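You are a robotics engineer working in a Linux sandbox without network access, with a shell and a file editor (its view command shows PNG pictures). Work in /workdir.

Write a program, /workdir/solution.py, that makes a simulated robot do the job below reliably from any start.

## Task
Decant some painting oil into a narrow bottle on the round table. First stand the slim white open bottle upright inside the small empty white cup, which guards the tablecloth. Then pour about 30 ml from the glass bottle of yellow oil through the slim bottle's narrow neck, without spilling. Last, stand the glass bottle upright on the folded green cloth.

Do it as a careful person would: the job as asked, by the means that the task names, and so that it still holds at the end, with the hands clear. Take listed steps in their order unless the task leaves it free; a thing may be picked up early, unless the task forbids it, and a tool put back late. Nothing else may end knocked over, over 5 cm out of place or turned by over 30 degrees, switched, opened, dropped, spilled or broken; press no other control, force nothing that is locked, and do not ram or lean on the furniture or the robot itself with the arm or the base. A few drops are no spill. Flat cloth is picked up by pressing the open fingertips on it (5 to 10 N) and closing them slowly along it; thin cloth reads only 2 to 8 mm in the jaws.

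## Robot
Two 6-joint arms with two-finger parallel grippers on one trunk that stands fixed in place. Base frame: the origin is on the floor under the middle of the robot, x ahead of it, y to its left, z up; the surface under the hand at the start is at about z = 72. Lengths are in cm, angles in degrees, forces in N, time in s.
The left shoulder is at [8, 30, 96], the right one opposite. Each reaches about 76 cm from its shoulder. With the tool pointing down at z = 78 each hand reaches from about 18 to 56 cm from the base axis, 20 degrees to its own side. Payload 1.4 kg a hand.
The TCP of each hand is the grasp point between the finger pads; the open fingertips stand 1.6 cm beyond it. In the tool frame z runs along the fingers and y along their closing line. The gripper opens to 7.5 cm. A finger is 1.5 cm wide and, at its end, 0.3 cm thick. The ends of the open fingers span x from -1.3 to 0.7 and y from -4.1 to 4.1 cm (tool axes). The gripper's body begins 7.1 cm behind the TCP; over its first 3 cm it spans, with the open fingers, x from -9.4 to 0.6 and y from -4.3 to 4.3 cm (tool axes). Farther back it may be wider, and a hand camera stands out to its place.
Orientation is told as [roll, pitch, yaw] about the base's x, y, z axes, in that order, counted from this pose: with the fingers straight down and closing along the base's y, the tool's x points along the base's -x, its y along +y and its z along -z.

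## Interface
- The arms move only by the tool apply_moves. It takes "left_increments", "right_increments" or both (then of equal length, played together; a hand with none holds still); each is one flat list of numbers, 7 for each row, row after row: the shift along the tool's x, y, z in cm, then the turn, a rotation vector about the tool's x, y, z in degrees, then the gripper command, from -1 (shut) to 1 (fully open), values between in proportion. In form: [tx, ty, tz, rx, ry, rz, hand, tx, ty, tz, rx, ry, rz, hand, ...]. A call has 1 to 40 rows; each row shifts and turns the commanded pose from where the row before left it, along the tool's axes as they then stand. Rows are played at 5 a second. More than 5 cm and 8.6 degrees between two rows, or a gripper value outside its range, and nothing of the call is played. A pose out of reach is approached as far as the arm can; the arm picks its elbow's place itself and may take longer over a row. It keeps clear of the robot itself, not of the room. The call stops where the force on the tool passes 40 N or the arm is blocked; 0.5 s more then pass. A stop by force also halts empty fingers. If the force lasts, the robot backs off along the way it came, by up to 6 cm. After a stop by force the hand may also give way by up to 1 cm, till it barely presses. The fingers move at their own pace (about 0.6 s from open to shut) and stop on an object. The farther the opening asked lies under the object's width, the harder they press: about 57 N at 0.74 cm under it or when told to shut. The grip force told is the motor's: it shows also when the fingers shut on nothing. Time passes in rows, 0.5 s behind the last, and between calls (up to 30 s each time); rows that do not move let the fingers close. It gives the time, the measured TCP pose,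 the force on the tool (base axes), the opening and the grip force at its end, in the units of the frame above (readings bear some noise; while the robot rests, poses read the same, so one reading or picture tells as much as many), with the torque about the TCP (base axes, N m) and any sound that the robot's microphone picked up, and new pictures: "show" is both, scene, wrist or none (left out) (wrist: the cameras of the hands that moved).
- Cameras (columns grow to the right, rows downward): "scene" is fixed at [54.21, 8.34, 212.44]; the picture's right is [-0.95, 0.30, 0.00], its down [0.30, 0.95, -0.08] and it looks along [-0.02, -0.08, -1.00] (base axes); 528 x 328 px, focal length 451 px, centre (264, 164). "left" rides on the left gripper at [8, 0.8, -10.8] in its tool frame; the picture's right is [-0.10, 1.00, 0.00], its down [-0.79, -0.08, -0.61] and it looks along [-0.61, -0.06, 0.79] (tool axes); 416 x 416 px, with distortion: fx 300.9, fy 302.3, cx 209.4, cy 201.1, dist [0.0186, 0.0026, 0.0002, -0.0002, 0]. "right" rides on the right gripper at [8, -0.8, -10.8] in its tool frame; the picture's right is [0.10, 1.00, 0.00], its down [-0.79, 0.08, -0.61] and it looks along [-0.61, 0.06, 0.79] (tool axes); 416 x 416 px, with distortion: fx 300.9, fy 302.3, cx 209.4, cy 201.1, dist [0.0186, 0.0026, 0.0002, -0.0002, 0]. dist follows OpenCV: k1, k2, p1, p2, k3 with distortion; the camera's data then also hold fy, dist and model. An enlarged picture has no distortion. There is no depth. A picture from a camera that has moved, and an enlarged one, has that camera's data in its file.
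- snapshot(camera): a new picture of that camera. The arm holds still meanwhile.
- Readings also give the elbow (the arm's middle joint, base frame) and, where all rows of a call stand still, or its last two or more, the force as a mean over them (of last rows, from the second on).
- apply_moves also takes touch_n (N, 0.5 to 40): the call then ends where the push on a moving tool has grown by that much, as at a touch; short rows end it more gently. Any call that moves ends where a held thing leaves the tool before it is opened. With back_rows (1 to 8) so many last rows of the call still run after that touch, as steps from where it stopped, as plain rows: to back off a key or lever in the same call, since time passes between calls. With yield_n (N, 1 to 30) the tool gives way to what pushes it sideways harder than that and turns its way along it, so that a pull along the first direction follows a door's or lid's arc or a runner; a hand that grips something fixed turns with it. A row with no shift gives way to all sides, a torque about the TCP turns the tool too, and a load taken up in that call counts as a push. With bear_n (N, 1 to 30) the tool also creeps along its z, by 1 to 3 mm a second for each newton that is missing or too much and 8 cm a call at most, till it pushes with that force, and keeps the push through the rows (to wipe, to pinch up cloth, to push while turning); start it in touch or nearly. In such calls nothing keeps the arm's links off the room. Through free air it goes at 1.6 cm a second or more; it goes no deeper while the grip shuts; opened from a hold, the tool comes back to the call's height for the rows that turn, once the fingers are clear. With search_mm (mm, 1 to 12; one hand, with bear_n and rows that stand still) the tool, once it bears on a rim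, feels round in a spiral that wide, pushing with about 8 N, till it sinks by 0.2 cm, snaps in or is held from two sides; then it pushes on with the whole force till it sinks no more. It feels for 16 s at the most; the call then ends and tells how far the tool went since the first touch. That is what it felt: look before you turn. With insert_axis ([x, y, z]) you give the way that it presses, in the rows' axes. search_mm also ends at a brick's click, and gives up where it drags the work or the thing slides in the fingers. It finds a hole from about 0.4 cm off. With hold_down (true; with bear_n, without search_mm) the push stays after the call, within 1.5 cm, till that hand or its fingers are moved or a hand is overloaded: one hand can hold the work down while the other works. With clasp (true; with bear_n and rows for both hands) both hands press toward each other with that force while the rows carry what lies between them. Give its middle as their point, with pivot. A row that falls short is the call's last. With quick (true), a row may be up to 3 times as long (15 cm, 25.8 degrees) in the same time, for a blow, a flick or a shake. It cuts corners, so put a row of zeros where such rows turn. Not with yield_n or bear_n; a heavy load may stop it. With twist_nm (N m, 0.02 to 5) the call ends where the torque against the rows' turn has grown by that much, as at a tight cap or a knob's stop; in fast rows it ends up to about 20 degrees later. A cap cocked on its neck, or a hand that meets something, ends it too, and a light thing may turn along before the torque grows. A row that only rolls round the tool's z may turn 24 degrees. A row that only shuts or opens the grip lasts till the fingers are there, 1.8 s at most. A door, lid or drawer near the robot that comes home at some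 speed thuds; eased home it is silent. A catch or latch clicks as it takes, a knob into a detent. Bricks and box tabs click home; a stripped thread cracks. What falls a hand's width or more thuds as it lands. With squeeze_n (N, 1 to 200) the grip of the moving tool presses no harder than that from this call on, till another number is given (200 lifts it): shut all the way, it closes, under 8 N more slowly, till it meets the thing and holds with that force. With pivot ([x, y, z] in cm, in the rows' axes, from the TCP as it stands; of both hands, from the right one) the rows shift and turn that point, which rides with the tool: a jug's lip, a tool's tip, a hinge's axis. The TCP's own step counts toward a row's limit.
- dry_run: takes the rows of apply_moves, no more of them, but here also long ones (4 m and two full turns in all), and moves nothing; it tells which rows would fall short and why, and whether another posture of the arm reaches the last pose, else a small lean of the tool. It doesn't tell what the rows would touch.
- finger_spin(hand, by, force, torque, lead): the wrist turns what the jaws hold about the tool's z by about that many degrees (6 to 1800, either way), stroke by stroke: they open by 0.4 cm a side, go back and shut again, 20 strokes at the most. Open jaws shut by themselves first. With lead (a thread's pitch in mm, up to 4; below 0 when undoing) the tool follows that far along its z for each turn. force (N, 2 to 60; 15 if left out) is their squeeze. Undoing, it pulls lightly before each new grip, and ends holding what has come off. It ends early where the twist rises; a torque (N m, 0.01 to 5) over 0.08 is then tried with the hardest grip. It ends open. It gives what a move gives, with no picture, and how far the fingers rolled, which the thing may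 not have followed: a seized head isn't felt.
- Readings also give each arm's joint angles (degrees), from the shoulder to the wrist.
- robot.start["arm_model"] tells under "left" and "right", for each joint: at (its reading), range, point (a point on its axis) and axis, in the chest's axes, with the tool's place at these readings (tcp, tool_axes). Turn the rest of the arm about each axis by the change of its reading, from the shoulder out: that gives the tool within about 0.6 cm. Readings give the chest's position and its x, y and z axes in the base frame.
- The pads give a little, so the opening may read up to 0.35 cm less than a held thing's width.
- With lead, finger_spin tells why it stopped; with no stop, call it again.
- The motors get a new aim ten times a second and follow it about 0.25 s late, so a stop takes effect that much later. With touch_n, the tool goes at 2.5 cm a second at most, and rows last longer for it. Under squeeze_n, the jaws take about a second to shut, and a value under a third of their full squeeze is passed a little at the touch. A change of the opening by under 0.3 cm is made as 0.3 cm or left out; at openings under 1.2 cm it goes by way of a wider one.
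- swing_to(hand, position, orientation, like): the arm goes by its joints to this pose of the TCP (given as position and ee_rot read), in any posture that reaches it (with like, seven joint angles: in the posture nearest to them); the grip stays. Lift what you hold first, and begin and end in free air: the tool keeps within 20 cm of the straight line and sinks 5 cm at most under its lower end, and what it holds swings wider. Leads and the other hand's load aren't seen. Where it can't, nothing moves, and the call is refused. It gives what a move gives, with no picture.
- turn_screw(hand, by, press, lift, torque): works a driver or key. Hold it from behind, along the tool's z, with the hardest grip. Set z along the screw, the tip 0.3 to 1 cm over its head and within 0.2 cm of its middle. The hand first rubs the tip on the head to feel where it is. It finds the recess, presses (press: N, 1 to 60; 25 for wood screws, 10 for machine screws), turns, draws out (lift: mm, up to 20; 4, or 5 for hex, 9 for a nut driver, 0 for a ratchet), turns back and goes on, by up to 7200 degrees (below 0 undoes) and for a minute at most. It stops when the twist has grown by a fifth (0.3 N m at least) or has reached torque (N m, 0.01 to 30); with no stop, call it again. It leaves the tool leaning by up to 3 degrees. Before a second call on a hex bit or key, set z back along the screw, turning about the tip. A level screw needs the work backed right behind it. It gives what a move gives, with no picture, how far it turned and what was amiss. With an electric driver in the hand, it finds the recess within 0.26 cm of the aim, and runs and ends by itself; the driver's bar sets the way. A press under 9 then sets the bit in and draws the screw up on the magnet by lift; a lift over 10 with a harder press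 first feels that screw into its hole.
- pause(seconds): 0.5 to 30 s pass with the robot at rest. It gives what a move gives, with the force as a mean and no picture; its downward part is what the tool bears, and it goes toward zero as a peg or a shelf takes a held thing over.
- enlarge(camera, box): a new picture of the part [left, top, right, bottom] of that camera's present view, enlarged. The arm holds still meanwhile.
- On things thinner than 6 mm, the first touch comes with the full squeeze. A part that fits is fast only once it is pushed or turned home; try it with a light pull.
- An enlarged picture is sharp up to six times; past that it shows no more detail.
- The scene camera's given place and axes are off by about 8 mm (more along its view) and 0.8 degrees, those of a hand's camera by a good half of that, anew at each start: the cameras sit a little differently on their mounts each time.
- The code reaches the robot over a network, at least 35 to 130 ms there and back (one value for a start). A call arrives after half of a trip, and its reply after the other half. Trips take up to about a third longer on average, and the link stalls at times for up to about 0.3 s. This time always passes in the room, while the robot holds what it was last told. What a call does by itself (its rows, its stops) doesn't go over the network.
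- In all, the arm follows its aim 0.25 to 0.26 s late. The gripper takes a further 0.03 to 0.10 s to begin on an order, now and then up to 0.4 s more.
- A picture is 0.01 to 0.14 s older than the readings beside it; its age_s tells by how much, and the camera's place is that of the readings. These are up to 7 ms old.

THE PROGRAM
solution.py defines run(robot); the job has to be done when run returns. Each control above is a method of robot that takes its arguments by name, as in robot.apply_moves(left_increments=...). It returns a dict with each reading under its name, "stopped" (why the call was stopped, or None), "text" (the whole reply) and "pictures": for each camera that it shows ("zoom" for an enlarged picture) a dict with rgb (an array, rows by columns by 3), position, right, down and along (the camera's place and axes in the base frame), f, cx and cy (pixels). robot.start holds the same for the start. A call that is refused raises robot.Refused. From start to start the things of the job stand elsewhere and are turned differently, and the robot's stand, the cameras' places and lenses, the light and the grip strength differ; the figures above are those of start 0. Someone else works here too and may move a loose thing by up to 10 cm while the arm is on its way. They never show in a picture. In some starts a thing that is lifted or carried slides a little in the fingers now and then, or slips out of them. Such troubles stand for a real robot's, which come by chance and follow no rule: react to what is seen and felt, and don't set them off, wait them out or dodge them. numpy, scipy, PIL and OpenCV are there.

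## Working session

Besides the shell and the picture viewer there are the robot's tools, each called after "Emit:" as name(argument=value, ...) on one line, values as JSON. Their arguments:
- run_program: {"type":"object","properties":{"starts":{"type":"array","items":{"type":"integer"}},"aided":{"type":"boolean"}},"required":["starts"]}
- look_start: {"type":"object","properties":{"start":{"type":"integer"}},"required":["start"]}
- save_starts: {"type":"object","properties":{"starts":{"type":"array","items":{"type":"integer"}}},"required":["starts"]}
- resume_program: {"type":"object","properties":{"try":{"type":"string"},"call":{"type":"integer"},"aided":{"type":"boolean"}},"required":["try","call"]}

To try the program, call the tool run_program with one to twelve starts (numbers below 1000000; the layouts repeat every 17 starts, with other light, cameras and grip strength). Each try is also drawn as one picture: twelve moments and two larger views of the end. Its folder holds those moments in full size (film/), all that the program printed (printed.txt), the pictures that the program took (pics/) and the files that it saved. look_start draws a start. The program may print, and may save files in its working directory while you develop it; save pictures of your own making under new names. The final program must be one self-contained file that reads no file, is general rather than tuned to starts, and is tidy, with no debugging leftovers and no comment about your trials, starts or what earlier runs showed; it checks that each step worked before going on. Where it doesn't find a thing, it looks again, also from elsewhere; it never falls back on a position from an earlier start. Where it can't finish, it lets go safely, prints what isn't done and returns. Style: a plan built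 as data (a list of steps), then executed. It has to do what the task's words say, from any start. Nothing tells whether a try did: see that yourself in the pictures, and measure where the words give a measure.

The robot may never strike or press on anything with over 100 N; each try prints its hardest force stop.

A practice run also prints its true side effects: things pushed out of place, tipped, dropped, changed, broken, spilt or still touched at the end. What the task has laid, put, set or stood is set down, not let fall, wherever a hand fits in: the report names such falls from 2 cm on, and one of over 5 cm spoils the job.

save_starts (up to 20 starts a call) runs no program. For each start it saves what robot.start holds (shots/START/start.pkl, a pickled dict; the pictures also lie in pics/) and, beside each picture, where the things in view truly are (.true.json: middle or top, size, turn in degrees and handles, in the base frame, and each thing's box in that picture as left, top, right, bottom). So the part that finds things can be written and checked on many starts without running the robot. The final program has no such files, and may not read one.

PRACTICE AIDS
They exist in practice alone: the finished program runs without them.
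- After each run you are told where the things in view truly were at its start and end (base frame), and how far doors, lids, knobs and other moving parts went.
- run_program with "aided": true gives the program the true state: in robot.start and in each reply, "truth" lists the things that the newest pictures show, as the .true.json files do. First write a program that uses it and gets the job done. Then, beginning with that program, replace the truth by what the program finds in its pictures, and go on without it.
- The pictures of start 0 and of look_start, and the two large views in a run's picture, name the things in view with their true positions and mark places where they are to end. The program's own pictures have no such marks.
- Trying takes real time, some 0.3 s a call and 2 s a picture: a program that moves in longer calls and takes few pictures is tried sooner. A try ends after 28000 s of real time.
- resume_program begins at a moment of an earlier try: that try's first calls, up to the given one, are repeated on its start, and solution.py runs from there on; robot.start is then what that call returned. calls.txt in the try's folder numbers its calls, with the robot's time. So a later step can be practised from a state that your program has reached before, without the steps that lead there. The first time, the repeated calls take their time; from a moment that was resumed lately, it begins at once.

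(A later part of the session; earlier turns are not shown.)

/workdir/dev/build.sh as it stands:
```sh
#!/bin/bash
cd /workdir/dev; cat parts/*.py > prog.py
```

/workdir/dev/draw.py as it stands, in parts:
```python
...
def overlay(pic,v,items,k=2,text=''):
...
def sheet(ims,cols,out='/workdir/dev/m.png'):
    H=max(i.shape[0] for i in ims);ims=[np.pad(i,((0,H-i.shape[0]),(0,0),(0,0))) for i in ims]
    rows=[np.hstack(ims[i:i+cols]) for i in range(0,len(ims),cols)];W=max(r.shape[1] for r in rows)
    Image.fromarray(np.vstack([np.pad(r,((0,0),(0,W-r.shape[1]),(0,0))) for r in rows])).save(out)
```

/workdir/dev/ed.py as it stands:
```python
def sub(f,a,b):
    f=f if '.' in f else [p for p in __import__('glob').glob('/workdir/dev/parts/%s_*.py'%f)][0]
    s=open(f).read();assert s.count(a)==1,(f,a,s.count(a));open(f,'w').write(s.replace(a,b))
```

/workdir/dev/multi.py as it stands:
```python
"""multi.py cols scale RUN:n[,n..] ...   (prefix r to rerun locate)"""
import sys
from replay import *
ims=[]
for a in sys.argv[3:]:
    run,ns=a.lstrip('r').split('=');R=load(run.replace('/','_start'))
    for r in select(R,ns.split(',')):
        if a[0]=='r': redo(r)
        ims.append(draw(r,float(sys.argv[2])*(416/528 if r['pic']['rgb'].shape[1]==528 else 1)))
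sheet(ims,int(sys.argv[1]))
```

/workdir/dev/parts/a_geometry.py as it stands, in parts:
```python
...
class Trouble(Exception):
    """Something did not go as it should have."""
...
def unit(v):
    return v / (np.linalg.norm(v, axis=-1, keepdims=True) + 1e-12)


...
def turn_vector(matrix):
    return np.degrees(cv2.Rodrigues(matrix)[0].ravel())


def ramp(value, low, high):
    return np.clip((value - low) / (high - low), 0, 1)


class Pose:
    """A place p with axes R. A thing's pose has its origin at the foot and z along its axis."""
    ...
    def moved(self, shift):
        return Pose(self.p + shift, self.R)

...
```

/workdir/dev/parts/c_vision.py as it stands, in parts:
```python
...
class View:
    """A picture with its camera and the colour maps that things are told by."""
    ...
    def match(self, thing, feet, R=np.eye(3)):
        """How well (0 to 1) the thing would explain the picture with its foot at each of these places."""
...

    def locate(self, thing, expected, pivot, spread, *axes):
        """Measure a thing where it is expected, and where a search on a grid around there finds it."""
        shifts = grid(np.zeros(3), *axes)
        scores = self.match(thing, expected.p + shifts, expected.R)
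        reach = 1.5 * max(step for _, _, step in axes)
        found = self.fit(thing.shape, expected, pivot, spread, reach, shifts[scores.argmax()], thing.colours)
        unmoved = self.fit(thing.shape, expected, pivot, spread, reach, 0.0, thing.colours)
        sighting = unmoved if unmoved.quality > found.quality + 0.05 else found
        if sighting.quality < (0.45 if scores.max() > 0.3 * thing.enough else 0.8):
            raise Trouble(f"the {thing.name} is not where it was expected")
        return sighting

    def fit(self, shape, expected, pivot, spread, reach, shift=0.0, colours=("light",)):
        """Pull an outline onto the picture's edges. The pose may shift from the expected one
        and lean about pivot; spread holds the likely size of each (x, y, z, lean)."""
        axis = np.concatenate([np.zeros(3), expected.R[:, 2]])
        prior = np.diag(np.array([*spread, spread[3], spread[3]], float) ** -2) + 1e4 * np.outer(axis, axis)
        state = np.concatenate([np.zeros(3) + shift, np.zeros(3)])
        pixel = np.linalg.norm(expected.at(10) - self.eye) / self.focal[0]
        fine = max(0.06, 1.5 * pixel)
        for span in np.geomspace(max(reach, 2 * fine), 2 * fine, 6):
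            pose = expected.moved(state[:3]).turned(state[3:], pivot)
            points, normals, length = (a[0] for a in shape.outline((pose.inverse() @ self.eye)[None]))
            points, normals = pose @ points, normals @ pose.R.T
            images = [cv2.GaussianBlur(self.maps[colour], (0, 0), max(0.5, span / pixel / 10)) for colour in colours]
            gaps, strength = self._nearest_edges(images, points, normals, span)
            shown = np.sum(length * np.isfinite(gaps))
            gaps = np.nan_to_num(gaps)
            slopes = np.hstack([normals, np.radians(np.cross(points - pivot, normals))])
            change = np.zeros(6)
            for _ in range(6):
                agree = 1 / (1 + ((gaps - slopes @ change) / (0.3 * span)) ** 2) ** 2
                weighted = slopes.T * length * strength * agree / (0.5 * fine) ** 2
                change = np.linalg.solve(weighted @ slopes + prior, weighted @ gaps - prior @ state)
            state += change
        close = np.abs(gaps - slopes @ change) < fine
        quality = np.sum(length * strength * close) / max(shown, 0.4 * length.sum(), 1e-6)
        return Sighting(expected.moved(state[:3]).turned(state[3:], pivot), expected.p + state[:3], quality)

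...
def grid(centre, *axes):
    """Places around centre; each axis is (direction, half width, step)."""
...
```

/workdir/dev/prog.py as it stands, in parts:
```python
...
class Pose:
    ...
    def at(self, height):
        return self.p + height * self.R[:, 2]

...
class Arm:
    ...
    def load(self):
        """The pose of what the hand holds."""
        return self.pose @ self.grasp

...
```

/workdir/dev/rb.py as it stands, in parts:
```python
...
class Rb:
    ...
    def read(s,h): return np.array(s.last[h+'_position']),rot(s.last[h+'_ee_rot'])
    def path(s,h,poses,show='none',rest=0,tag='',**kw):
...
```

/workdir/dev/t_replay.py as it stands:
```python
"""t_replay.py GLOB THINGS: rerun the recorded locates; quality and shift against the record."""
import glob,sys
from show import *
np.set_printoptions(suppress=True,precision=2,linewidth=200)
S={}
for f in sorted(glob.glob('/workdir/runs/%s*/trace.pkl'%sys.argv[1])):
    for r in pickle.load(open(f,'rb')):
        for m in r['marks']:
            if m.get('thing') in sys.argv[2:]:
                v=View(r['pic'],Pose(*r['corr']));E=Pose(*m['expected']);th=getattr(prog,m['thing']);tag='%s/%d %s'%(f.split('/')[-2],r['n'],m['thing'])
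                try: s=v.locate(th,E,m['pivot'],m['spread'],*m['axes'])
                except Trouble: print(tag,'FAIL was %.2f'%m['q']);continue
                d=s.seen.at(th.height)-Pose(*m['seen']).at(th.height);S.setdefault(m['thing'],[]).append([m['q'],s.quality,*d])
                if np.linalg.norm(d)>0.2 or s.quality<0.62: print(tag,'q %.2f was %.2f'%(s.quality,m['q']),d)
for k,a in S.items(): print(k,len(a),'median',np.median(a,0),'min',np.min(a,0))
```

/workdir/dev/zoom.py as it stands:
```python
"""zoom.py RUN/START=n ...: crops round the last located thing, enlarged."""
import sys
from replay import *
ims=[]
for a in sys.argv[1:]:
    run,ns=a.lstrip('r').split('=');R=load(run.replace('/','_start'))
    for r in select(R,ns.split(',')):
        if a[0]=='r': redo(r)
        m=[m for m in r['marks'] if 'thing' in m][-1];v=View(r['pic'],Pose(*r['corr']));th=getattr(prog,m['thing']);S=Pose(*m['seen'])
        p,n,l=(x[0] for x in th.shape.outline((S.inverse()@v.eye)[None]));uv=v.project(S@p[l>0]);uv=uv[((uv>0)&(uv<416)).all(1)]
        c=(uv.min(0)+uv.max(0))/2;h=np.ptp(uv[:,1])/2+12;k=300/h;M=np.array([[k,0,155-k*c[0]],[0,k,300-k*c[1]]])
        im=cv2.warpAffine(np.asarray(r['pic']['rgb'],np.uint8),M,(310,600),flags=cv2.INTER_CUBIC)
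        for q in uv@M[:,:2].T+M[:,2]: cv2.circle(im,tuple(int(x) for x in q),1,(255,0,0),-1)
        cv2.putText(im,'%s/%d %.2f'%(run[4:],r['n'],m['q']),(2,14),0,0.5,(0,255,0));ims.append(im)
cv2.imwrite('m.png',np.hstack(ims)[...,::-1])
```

View /workdir/dev/m.png

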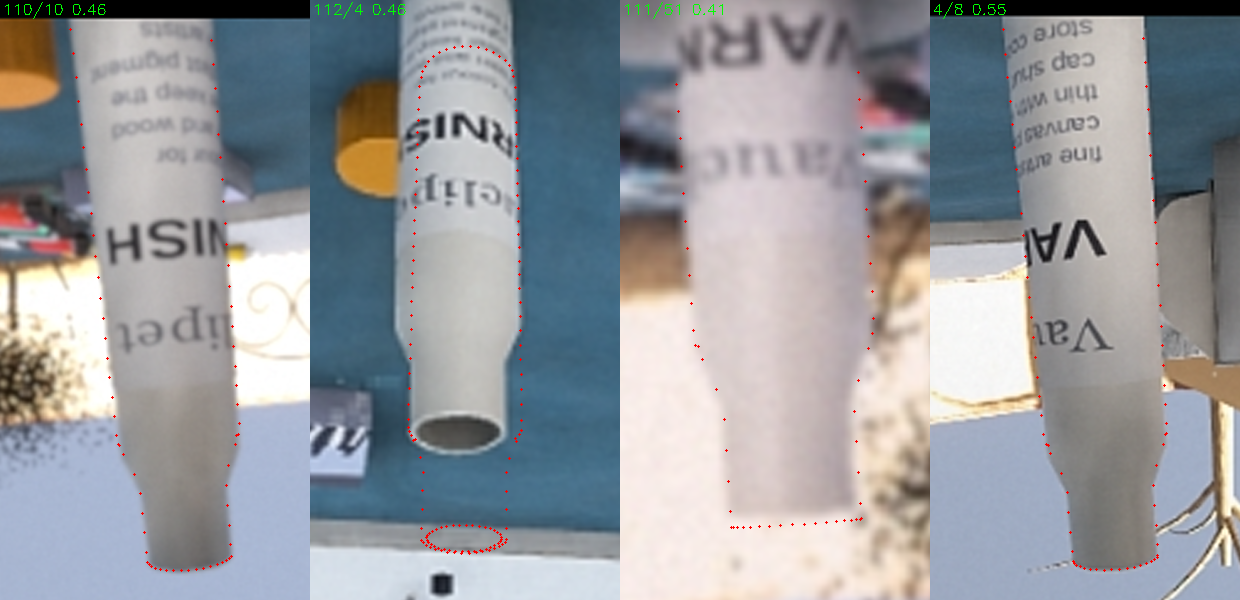

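```bash
cd /workdir/dev; sed -n 3,16p ../runs/025_start112/trace.txt | cut -c1-200; python - <<'E'
from ed import sub
sub('c','''        fall = np.maximum(fall, -0.35 * fall).max(0)
''','''        contrast, fall = np.abs(fall).max(0), np.maximum(fall, -0.35 * fall).max(0)
''')
sub('c','ramp(top, 0.008, 0.04) *','ramp(contrast[rows, k], 0.008, 0.04) *')
E
./build.sh; python t_replay.py '02[045]' SLIM NECK CUP OIL COLLAR BAND RIM
```

```text
0 t0 ## find the things
1 t0 survey 0.78 0.80 0.87 0.86 oil  [47.5  4. ]e[-2.1 -1.3] cup [63. 19.]e[-1.9 -1.5] slim [66.  8.]e[-1.8 -1.5] gree [ 64.5 -18.5]e[-2.3 -1.3]
1 t0 ## pick up the slim bottle
2 t11 l 14 at [53.8 11.4 92.2] err [-0.02 -0.05  0.02] dq [-0.1  0.1 -0.3  0.3  0.  -0.1] sl 20 op 7.50
3 t11 watch 0.79 0.24 0.85 0.86 oil  [47.5  4. ]e[-2.1 -1.3] cup [63. 19.]e[-1.9 -1.5] slim [66.  8.]e[-1.8 -1.5] gree [ 64.5 -18.5]e[-2.3 -1.3]
4 t11   see SLIM sc 0.69 q 0.46 (0.46 0.27) d [ 1.31 -3.79  1.76] lean [ 0.2 -4.5 -0. ] true-place [-3.11  2.29 -1.76]
5 t18 l 19 at [59.7  7.6 89.2] err [-0.02  0.22 -0.35] dq [ 0.2  0.3 -0.1  0.3 -0.   0.1] sl 35 op 7.50
6 t18   see SLIM sc 0.62 q 0.81 (0.81 0.81) d [-3.79  1.85 -0.29] lean [0.5 0.8 0. ] true-place [ 0.68  0.44 -1.47]
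7 t21 l 7 at [55.8  9.3 88.9] err [-0.12  0.06 -0.33] dq [ 0.   0.2  0.5 -0.5  0.  -0.2] sl 41 op 7.50
8 t21   see SLIM sc 0.67 q 0.76 (0.76 0.80) d [-0.18  0.06 -0.09] lean [-0.1 -0.2 -0. ] true-place [ 0.86  0.37 -1.38]
9 t24 l 5 at [59.6  7.6 86.5] err [-0.01 -0.1   0.27] dq [-0.1 -0.3  0.1 -0.1  0.1  0.1] sl 36 op 7.50
10 t24   see SLIM sc 0.57 q 0.74 (0.74 0.74) d [ 0.19 -0.08 -0.02] lean [ 0.   0.1 -0. ] true-place [ 0.67  0.45 -1.36]
11 t26 l 5 at [63.5  6.  83.6] err [-0.03 -0.06  0.22] dq [-0.  -0.3  0.1  0.  -0.2 -0. ] sl 29 op 7.50
12 t26   see SLIM sc 0.39 q 0.82 (0.06 0.82) d [0.23 0.03 0.01] lean [ 0.  0. -0.] true-place [ 0.44  0.42 -1.37]
020_start0/8 SLIM q 0.84 was 0.74 [ 0.01 -0.01  0.65]
020_start0/51 NECK q 0.90 was 0.58 [ 0.03 -0.06 -0.25]
025_start105/153 COLLAR q 0.89 was 0.88 [ 0.42 -0.   -0.01]
025_start109/10 SLIM q 0.82 was 0.75 [-0.02  0.   -0.21]
025_start110/8 SLIM q 0.86 was 0.62 [ 0.19 -0.24  0.  ]
025_start111/8 SLIM q 0.88 was 0.65 [ 0.05 -0.04  0.35]
025_start111/65 NECK FAIL was 0.25
025_start111/70 NECK FAIL was 0.24
025_start111/75 NECK FAIL was 0.34
025_start112/4 SLIM q 0.50 was 0.46 [-0.02  0.01  0.01]
025_start112/19 CUP FAIL was 0.32
025_start112/19 CUP FAIL was 0.33
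025_start112/28 CUP FAIL was 0.36
025_start112/28 CUP FAIL was 0.38
025_start112/72 NECK q 0.91 was 0.67 [-0.03  0.1  -0.23]
025_start112/76 NECK FAIL was 0.33
025_start112/78 NECK FAIL was 0.22
025_start118/74 NECK q 0.78 was 0.79 [0.01 0.   0.25]
025_start118/86 NECK q 0.56 was 0.55 [ 0.   -0.01  0.23]
025_start118/112 NECK q 0.85 was 0.76 [0.01 0.01 0.3 ]
SLIM 38 median [ 0.76  0.89  0.02 -0.01  0.  ] min [ 0.46  0.5  -0.02 -0.24 -0.21]
CUP 43 median [ 0.87  0.88  0.   -0.   -0.  ] min [ 0.62  0.65 -0.05 -0.07 -0.05]
RIM 13 median [1. 1. 0. 0. 0.] min [ 0.86  0.86 -0.   -0.   -0.01]
NECK 139 median [0.82 0.87 0.   0.   0.  ] min [ 0.39  0.56 -0.08 -0.06 -0.25]
OIL 49 median [0.85 0.86 0.   0.   0.  ] min [ 0.64  0.7  -0.12 -0.04 -0.04]
COLLAR 136 median [0.87 0.9  0.   0.   0.  ] min [ 0.61  0.63 -0.02 -0.   -0.01]
BAND 153 median [0.94 0.94 0.   0.   0.  ] min [ 0.63  0.68 -0.01 -0.01 -0.  ]
```

```bash
cd /workdir/dev; cat > /tmp/dbg.py <<'E'
import sys;sys.path.insert(0,'/workdir/dev')
from replay import *
r=[r for r in load('025_start112') if r['n']==4][0];m=r['marks'][0];v=View(r['pic'],Pose(*r['corr']));E=Pose(*m['expected'])
for axes in (m['axes'],box(6,4,0.5)):
    sh=grid(np.zeros(3),*axes);sc=v.match(SLIM,E.p+sh);k=np.argsort(-sc)[:4];print(sh[k],sc[k])
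    old=v._nearest_edges
    def ne(im,p,n,span):
        g,s=old(im,p,n,span);print('  span %.2f'%span,'mid',p.mean(0)-E.p,'median gap %.2f'%np.nanmedian(abs(g)));return g,s
    v._nearest_edges=ne
    f=v.fit(SLIM.shape,E,m['pivot'],m['spread'],0.75,sh[k[0]],SLIM.colours);print(f.quality,f.place-E.p,turn_vector(f.seen.R));v._nearest_edges=old
print(v.eye-E.p,m['pivot']-E.p)
E
python /tmp/dbg.py; python zoom.py r020/0=8 r025/111=8 r025/118=86,112 | cut -c1-100
```

```text
[[ 2.5 -4.   2.5]
 [ 2.  -4.   2.5]
 [ 3.  -4.5  2.5]
 [ 3.5 -4.5  2.5]] [0.69 0.68 0.67 0.64]
  span 0.75 mid [ 2.48 -3.99 12.09] median gap 0.25
  span 0.62 mid [ 1.4  -3.52 12.45] median gap 0.21
  span 0.52 mid [ 1.58 -3.6  12.56] median gap 0.11
  span 0.43 mid [ 1.57 -3.59 12.57] median gap 0.09
  span 0.36 mid [ 1.7  -3.64 12.53] median gap 0.09
  span 0.30 mid [ 1.84 -3.7  12.47] median gap 0.08
0.49944386549386205 [ 1.28 -3.77  1.76] [ 0.15 -4.59 -0.  ]
[[-2.  -2.   4. ]
 [-1.  -2.5  4. ]
 [-2.5 -1.5  4. ]
 [ 2.5 -4.   2.5]] [0.73 0.71 0.7  0.69]
  span 0.75 mid [-2.02 -1.99 13.59] median gap 0.17
  span 0.62 mid [-2.01 -1.99 13.43] median gap 0.18
  span 0.52 mid [-1.76 -2.15 13.55] median gap 0.10
  span 0.43 mid [-1.9  -2.07 13.61] median gap 0.09
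  span 0.36 mid [-1.92 -2.06 13.62] median gap 0.08
  span 0.30 mid [-1.94 -2.05 13.62] median gap 0.07
0.6825962705610739 [-2.54 -1.92  3.11] [-1.   -4.79 -0.  ]
[-23.86   8.74  26.09] [-12.16   3.38  20.19]
8 SLIM q 0.84 (was 0.74) d [0.35 0.03 0.32] top moved [ 0.01 -0.01  0.65] 0.51s
8 SLIM q 0.88 (was 0.65) d [ 0.34 -0.23  0.12] top moved [ 0.05 -0.03  0.35] 0.48s
86 COLLAR q 0.83 (was 0.76) d [-0.01 -0.01  0.01] top moved [-0.01  0.    0.  ] 0.09s
86 NECK q 0.56 (was 0.55) d [ 0.04 -0.14  0.16] top moved [-0.07  0.04  0.23] 0.22s
112 COLLAR q 0.89 (was 0.81) d [ 0.01 -0.08 -0.03] top moved [ 0. -0. -0.] 0.10s
112 NECK q 0.85 (was 0.76) d [ 0.13 -0.    0.13] top moved [ 0.13 -0.03  0.3 ] 0.21s
```

View /workdir/dev/m.png

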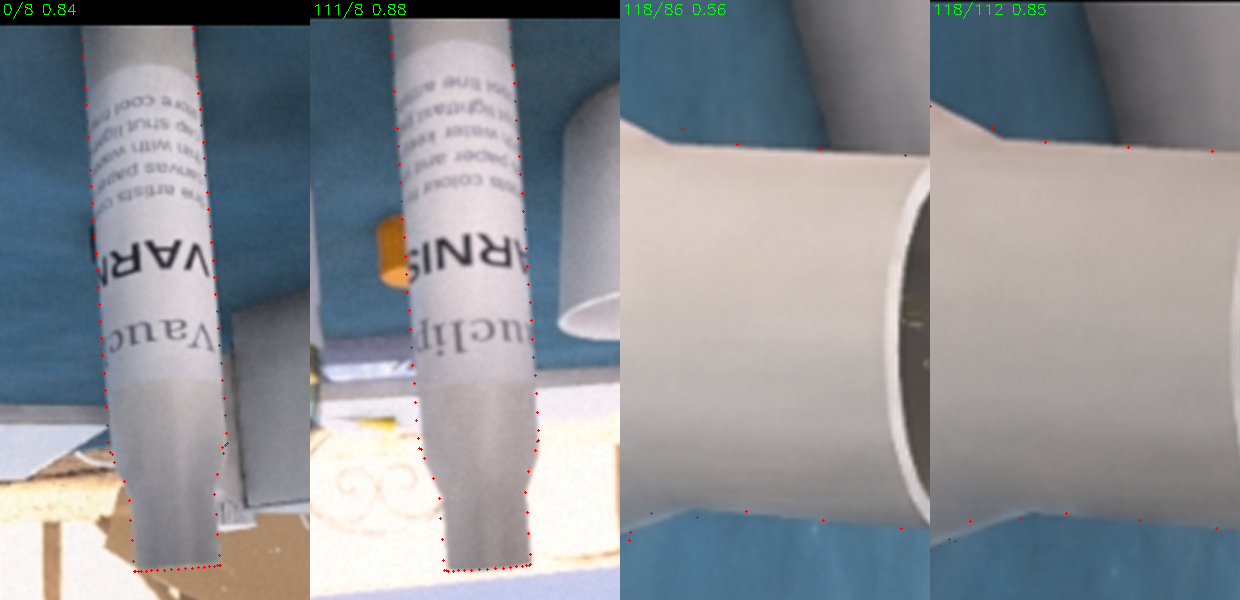

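```bash
cd /workdir/dev; cat > /tmp/dbg.py <<'E'
import sys;sys.path.insert(0,'/workdir/dev')
from replay import *
r=[r for r in load('025_start112') if r['n']==4][0];m=r['marks'][0];v=View(r['pic'],Pose(*r['corr']));E=Pose(*m['expected'])
sh=grid(np.zeros(3),*box(6,6,0.25)[:2],(UP,6,0.5));sc=np.concatenate([v.match(SLIM,E.p+s) for s in np.array_split(sh,8)]);ims=[]
for z in (0,1.5,2.5,4,5.5):
    i=np.flatnonzero(sh[:,2]==z);k=i[sc[i].argmax()];f=v.fit(SLIM.shape,E,m['pivot'],m['spread'],0.75,sh[k],SLIM.colours);print(sh[k],'%.2f %.2f'%(sc[k],f.quality),f.place-E.p,turn_vector(f.seen.R))
    if z in(1.5,4,5.5): ims.append(overlay(r['pic'],v,[(SLIM.shape,E.moved(sh[k]),(0,255,0)),(SLIM.shape,f.seen,(255,0,0))],1,str(z)))
sheet(ims,3)
E
python /tmp/dbg.py
```

```text
[ 1.5  -3.75  0.  ] 0.80 0.97 [-2.62 -1.9   0.76] [-1.02 -5.09 -0.  ]
[-1.75 -2.25  1.5 ] 0.60 0.97 [-2.64 -1.89  0.76] [-1.03 -5.12 -0.  ]
[ 0.  -3.   2.5] 0.71 0.68 [-2.68 -1.91  2.03] [-1.8 -7.  -0. ]
[-1.5  -2.25  4.  ] 0.74 0.68 [-2.54 -1.92  3.11] [-1.   -4.79 -0.  ]
[-4.5 -0.5  5.5] 0.68 0.98 [-2.67 -1.87  0.77] [-1.08 -5.21 -0.  ]
```

View /workdir/dev/m.png

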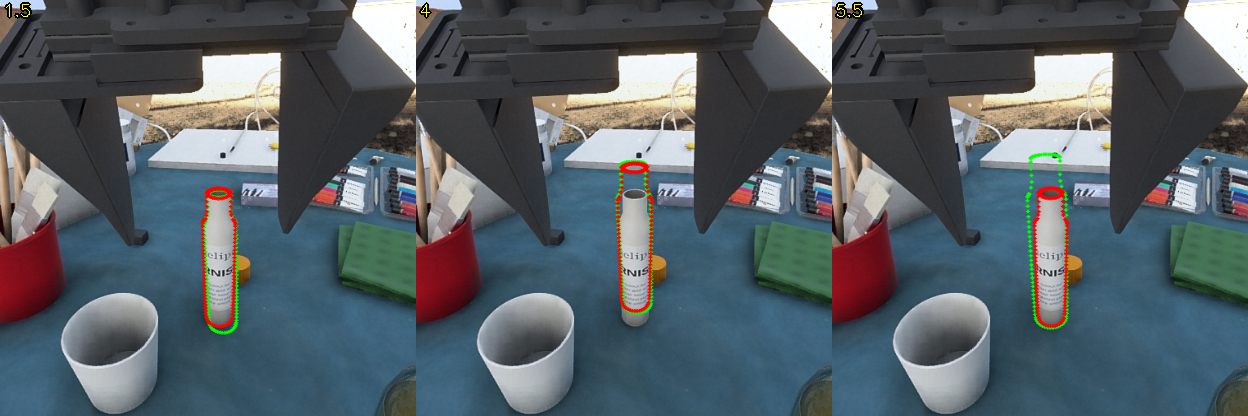

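```bash
cd /workdir/dev; python - <<'E'
s=open('parts/c_vision.py').read()
a,b=s.index('    def locate('),s.index('    def fit(')
s=s[:a]+'''    def locate(self, thing, expected, pivot, spread, *axes):
        """Measure a thing from where it is expected and from the best matches on a grid around there."""
        shifts = grid(np.zeros(3), *axes)
        scores = self.match(thing, expected.p + shifts, expected.R)
        top, reach = scores.max(), 1.5 * max(step for _, _, step in axes)
        across = np.cross(shifts, unit(expected.at(10) - self.eye))
        best = self.fit(thing.shape, expected, pivot, spread, reach, 0.0, thing.colours)
        merit = best.quality - 0.05
        for handicap in (0.0, 0.05, 0.1, 0.1):
            k = scores.argmax()
            if scores[k] > 0.7 * top and merit < 0.97 - handicap:
                found = self.fit(thing.shape, expected, pivot, spread, reach, shifts[k], thing.colours)
                if found.quality - handicap > merit:
                    best, merit = found, found.quality - handicap
                scores[np.linalg.norm(across - across[k], axis=1) < reach] = 0
        if best.quality < (0.55 if top > 0.3 * thing.enough else 0.8):
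            raise Trouble(f"the {thing.name} is not where it was expected")
        return best

'''+s[b:]
open('parts/c_vision.py','w').write(s)
E
./build.sh; python t_replay.py '02[045]' SLIM NECK CUP OIL COLLAR BAND RIM; python multi.py 3 1 r025/118=86,112,74 >/dev/null
```

```text
020_start0/8 SLIM q 0.84 was 0.74 [ 0.01 -0.01  0.65]
020_start0/51 NECK q 0.90 was 0.58 [ 0.03 -0.06 -0.25]
025_start105/33 NECK q 0.89 was 0.65 [-0.26  0.11 -0.29]
025_start105/153 COLLAR q 0.89 was 0.88 [ 0.42 -0.   -0.01]
025_start109/10 SLIM q 0.82 was 0.75 [-0.02  0.   -0.21]
025_start110/8 SLIM q 0.87 was 0.62 [ 0.11 -0.15 -0.32]
025_start110/35 NECK q 0.84 was 0.68 [-0.33  0.12 -0.3 ]
025_start111/8 SLIM q 0.88 was 0.65 [ 0.05 -0.04  0.35]
025_start111/65 NECK FAIL was 0.25
025_start111/70 NECK FAIL was 0.24
025_start111/75 NECK FAIL was 0.34
025_start112/4 SLIM q 0.99 was 0.46 [-3.84  1.82 -1.07]
025_start112/19 CUP q 0.66 was 0.32 [-2.73 -1.93  0.63]
025_start112/19 CUP q 0.65 was 0.33 [-3.08 -1.79  0.9 ]
025_start112/28 CUP q 0.65 was 0.36 [-2.94 -1.57  1.18]
025_start112/28 CUP q 0.64 was 0.38 [-2.57 -1.61  0.88]
025_start112/72 NECK q 0.91 was 0.67 [-0.03  0.1  -0.23]
025_start112/76 NECK FAIL was 0.33
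025_start112/78 NECK FAIL was 0.22
025_start118/74 NECK q 0.78 was 0.79 [0.01 0.   0.25]
025_start118/86 NECK q 0.56 was 0.55 [ 0.   -0.01  0.23]
025_start118/93 COLLAR q 0.69 was 0.61 [ 0.72 -0.46 -0.23]
025_start118/112 NECK q 0.85 was 0.76 [0.01 0.01 0.3 ]
SLIM 38 median [ 0.76  0.9   0.02 -0.01  0.  ] min [ 0.46  0.68 -3.84 -0.15 -1.07]
CUP 47 median [ 0.87  0.88  0.   -0.    0.  ] min [ 0.32  0.64 -3.08 -1.93 -0.05]
RIM 13 median [1. 1. 0. 0. 0.] min [ 0.86  0.86 -0.   -0.   -0.01]
NECK 139 median [0.82 0.87 0.   0.   0.  ] min [ 0.39  0.56 -0.33 -0.06 -0.3 ]
OIL 49 median [0.85 0.86 0.   0.   0.  ] min [ 0.64  0.7  -0.12 -0.04 -0.04]
COLLAR 136 median [0.87 0.9  0.   0.   0.  ] min [ 0.61  0.69 -0.02 -0.46 -0.23]
BAND 153 median [0.94 0.94 0.   0.   0.  ] min [ 0.63  0.68 -0.01 -0.01 -0.  ]
```

View /workdir/dev/m.png

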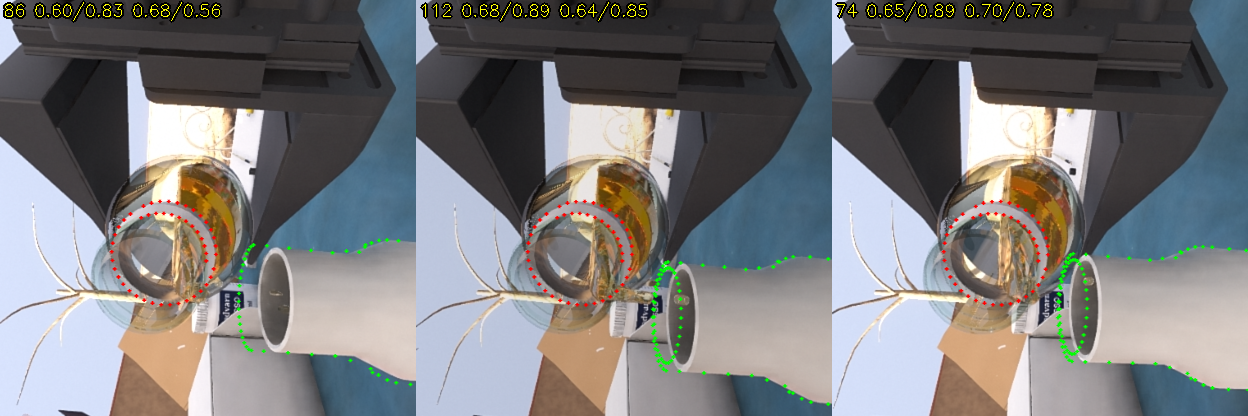

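```bash
cd /workdir/dev; python - <<'E'
from ed import sub
sub('a','''        rise = np.repeat((eye[:, 2:] - self.h) / (np.hypot(eye[:, :1], eye[:, 1:2]) + 1e-6), n, 1)
''','''        far = np.hypot(eye[:, :1], eye[:, 1:2]) + 1e-6
        rise = np.repeat((eye[:, 2:] - self.h) / far, n, 1)
''')
sub('a','"hole": (rise > 0.3, -radial)','"hole": (rise > np.minimum(0.3, far / 70), -radial)')
E
./build.sh; python t_replay.py '02[045]' SLIM NECK | grep -v "/8 SLIM\|FAIL"; python multi.py 3 1 r025/118=86,93,95 | cut -c1-120
```

```text
020_start0/51 NECK q 0.90 was 0.58 [ 0.03 -0.06 -0.25]
025_start105/33 NECK q 0.89 was 0.65 [-0.26  0.11 -0.29]
025_start109/10 SLIM q 0.82 was 0.75 [-0.02  0.   -0.21]
025_start110/35 NECK q 0.84 was 0.68 [-0.33  0.12 -0.3 ]
025_start112/4 SLIM q 0.99 was 0.46 [-3.84  1.82 -1.07]
025_start112/72 NECK q 0.91 was 0.67 [-0.03  0.1  -0.23]
025_start118/74 NECK q 0.78 was 0.79 [0.01 0.   0.25]
025_start118/86 NECK q 0.56 was 0.55 [ 0.   -0.01  0.23]
025_start118/112 NECK q 0.85 was 0.76 [0.01 0.01 0.3 ]
SLIM 38 median [ 0.76  0.9   0.02 -0.01  0.  ] min [ 0.46  0.68 -3.84 -0.15 -1.07]
NECK 139 median [0.82 0.87 0.   0.   0.  ] min [ 0.39  0.56 -0.33 -0.06 -0.3 ]
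86 COLLAR q 0.83 (was 0.76) d [-0.01 -0.01  0.01] top moved [-0.01  0.    0.  ] 0.09s
86 NECK q 0.56 (was 0.55) d [ 0.04 -0.14  0.16] top moved [-0.07  0.04  0.23] 0.45s
93 COLLAR q 0.69 (was 0.61) d [ 0.27 -0.2  -0.44] top moved [ 0.72 -0.46 -0.23] 0.14s
93 NECK q 0.78 (was 0.78) d [ 0.04 -0.01 -0.13] top moved [0. 0. 0.] 0.69s
95 COLLAR q 0.72 (was 0.70) d [ 0.47 -0.32  0.19] top moved [ 0. -0.  0.] 0.09s
95 NECK q 0.79 (was 0.79) d [ 0.12 -0.09 -0.03] top moved [0. 0. 0.] 0.69sTraceback (most recent call last):
  File "<stdin>", line 2, in <module>
  File "/workdir/dev/ed.py", line 3, in sub
    s=open(f).read();assert s.count(a)==1,(f,a,s.count(a));open(f,'w').write(s.replace(a,b))
                            ^^^^^^^^^^^^^
AssertionError: ('/workdir/dev/parts/a_geometry.py', '        rise = np.repeat((eye[:, 2:] - self.h) / (np.hypot(eye[:, :1], eye[:, 1:2]) + 1e-6), n, 1)\n', 0)
```

View /workdir/dev/m.png

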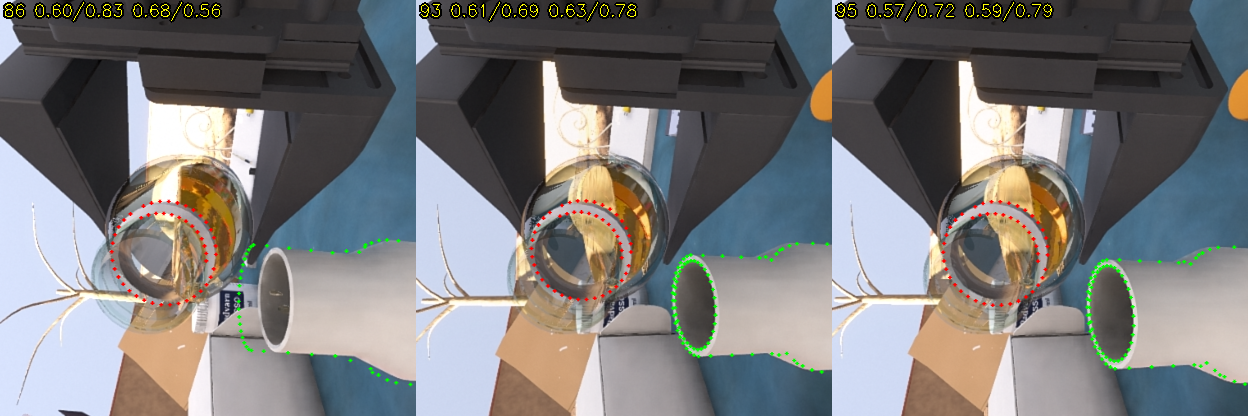

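```bash
cd /workdir; ls dev dev/parts; wc -l dev/parts/*.py; grep -n "def trace" -r dev/parts
```

```text
dev:
__pycache__
brief.py
build.sh
draw.py
e1.py
e2.py
e3.py
e4.py
e5.py
e6.py
e7.py
ed.py
fr.py
grid.py
gz.py
harness.py
kin.py
m.png
m1.png
mont.py
multi.py
ov0.png
ov1.png
ov2.png
overview.py
parts
parts_v1
prog.py
prog_v1.py
rb.py
rect.py
replay.py
scan.py
show.py
sim.py
stub.py
t_arm.py
t_band.py
t_cloth.py
t_clut.py
t_col.py
t_col2.py
t_crop.py
t_fing.py
t_gauge.py
t_harness.py
t_level.py
t_pour.py
t_put.py
t_reach.py
t_replay.py
t_scene.py
t_strip.py
t_z.py
vol.py
zoom.py

dev/parts:
a_geometry.py
b_things.py
c_vision.py
d_arm.py
e_table.py
f_pour.py
g_job.py
  117 dev/parts/a_geometry.py
  163 dev/parts/b_things.py
  156 dev/parts/c_vision.py
  229 dev/parts/d_arm.py
  227 dev/parts/e_table.py
  201 dev/parts/f_pour.py
  272 dev/parts/g_job.py
 1365 total
dev/parts/b_things.py:13:    def trace(self, eye):
dev/parts/b_things.py:34:    def trace(self, eye):
dev/parts/b_things.py:59:    def trace(self, eye):
```

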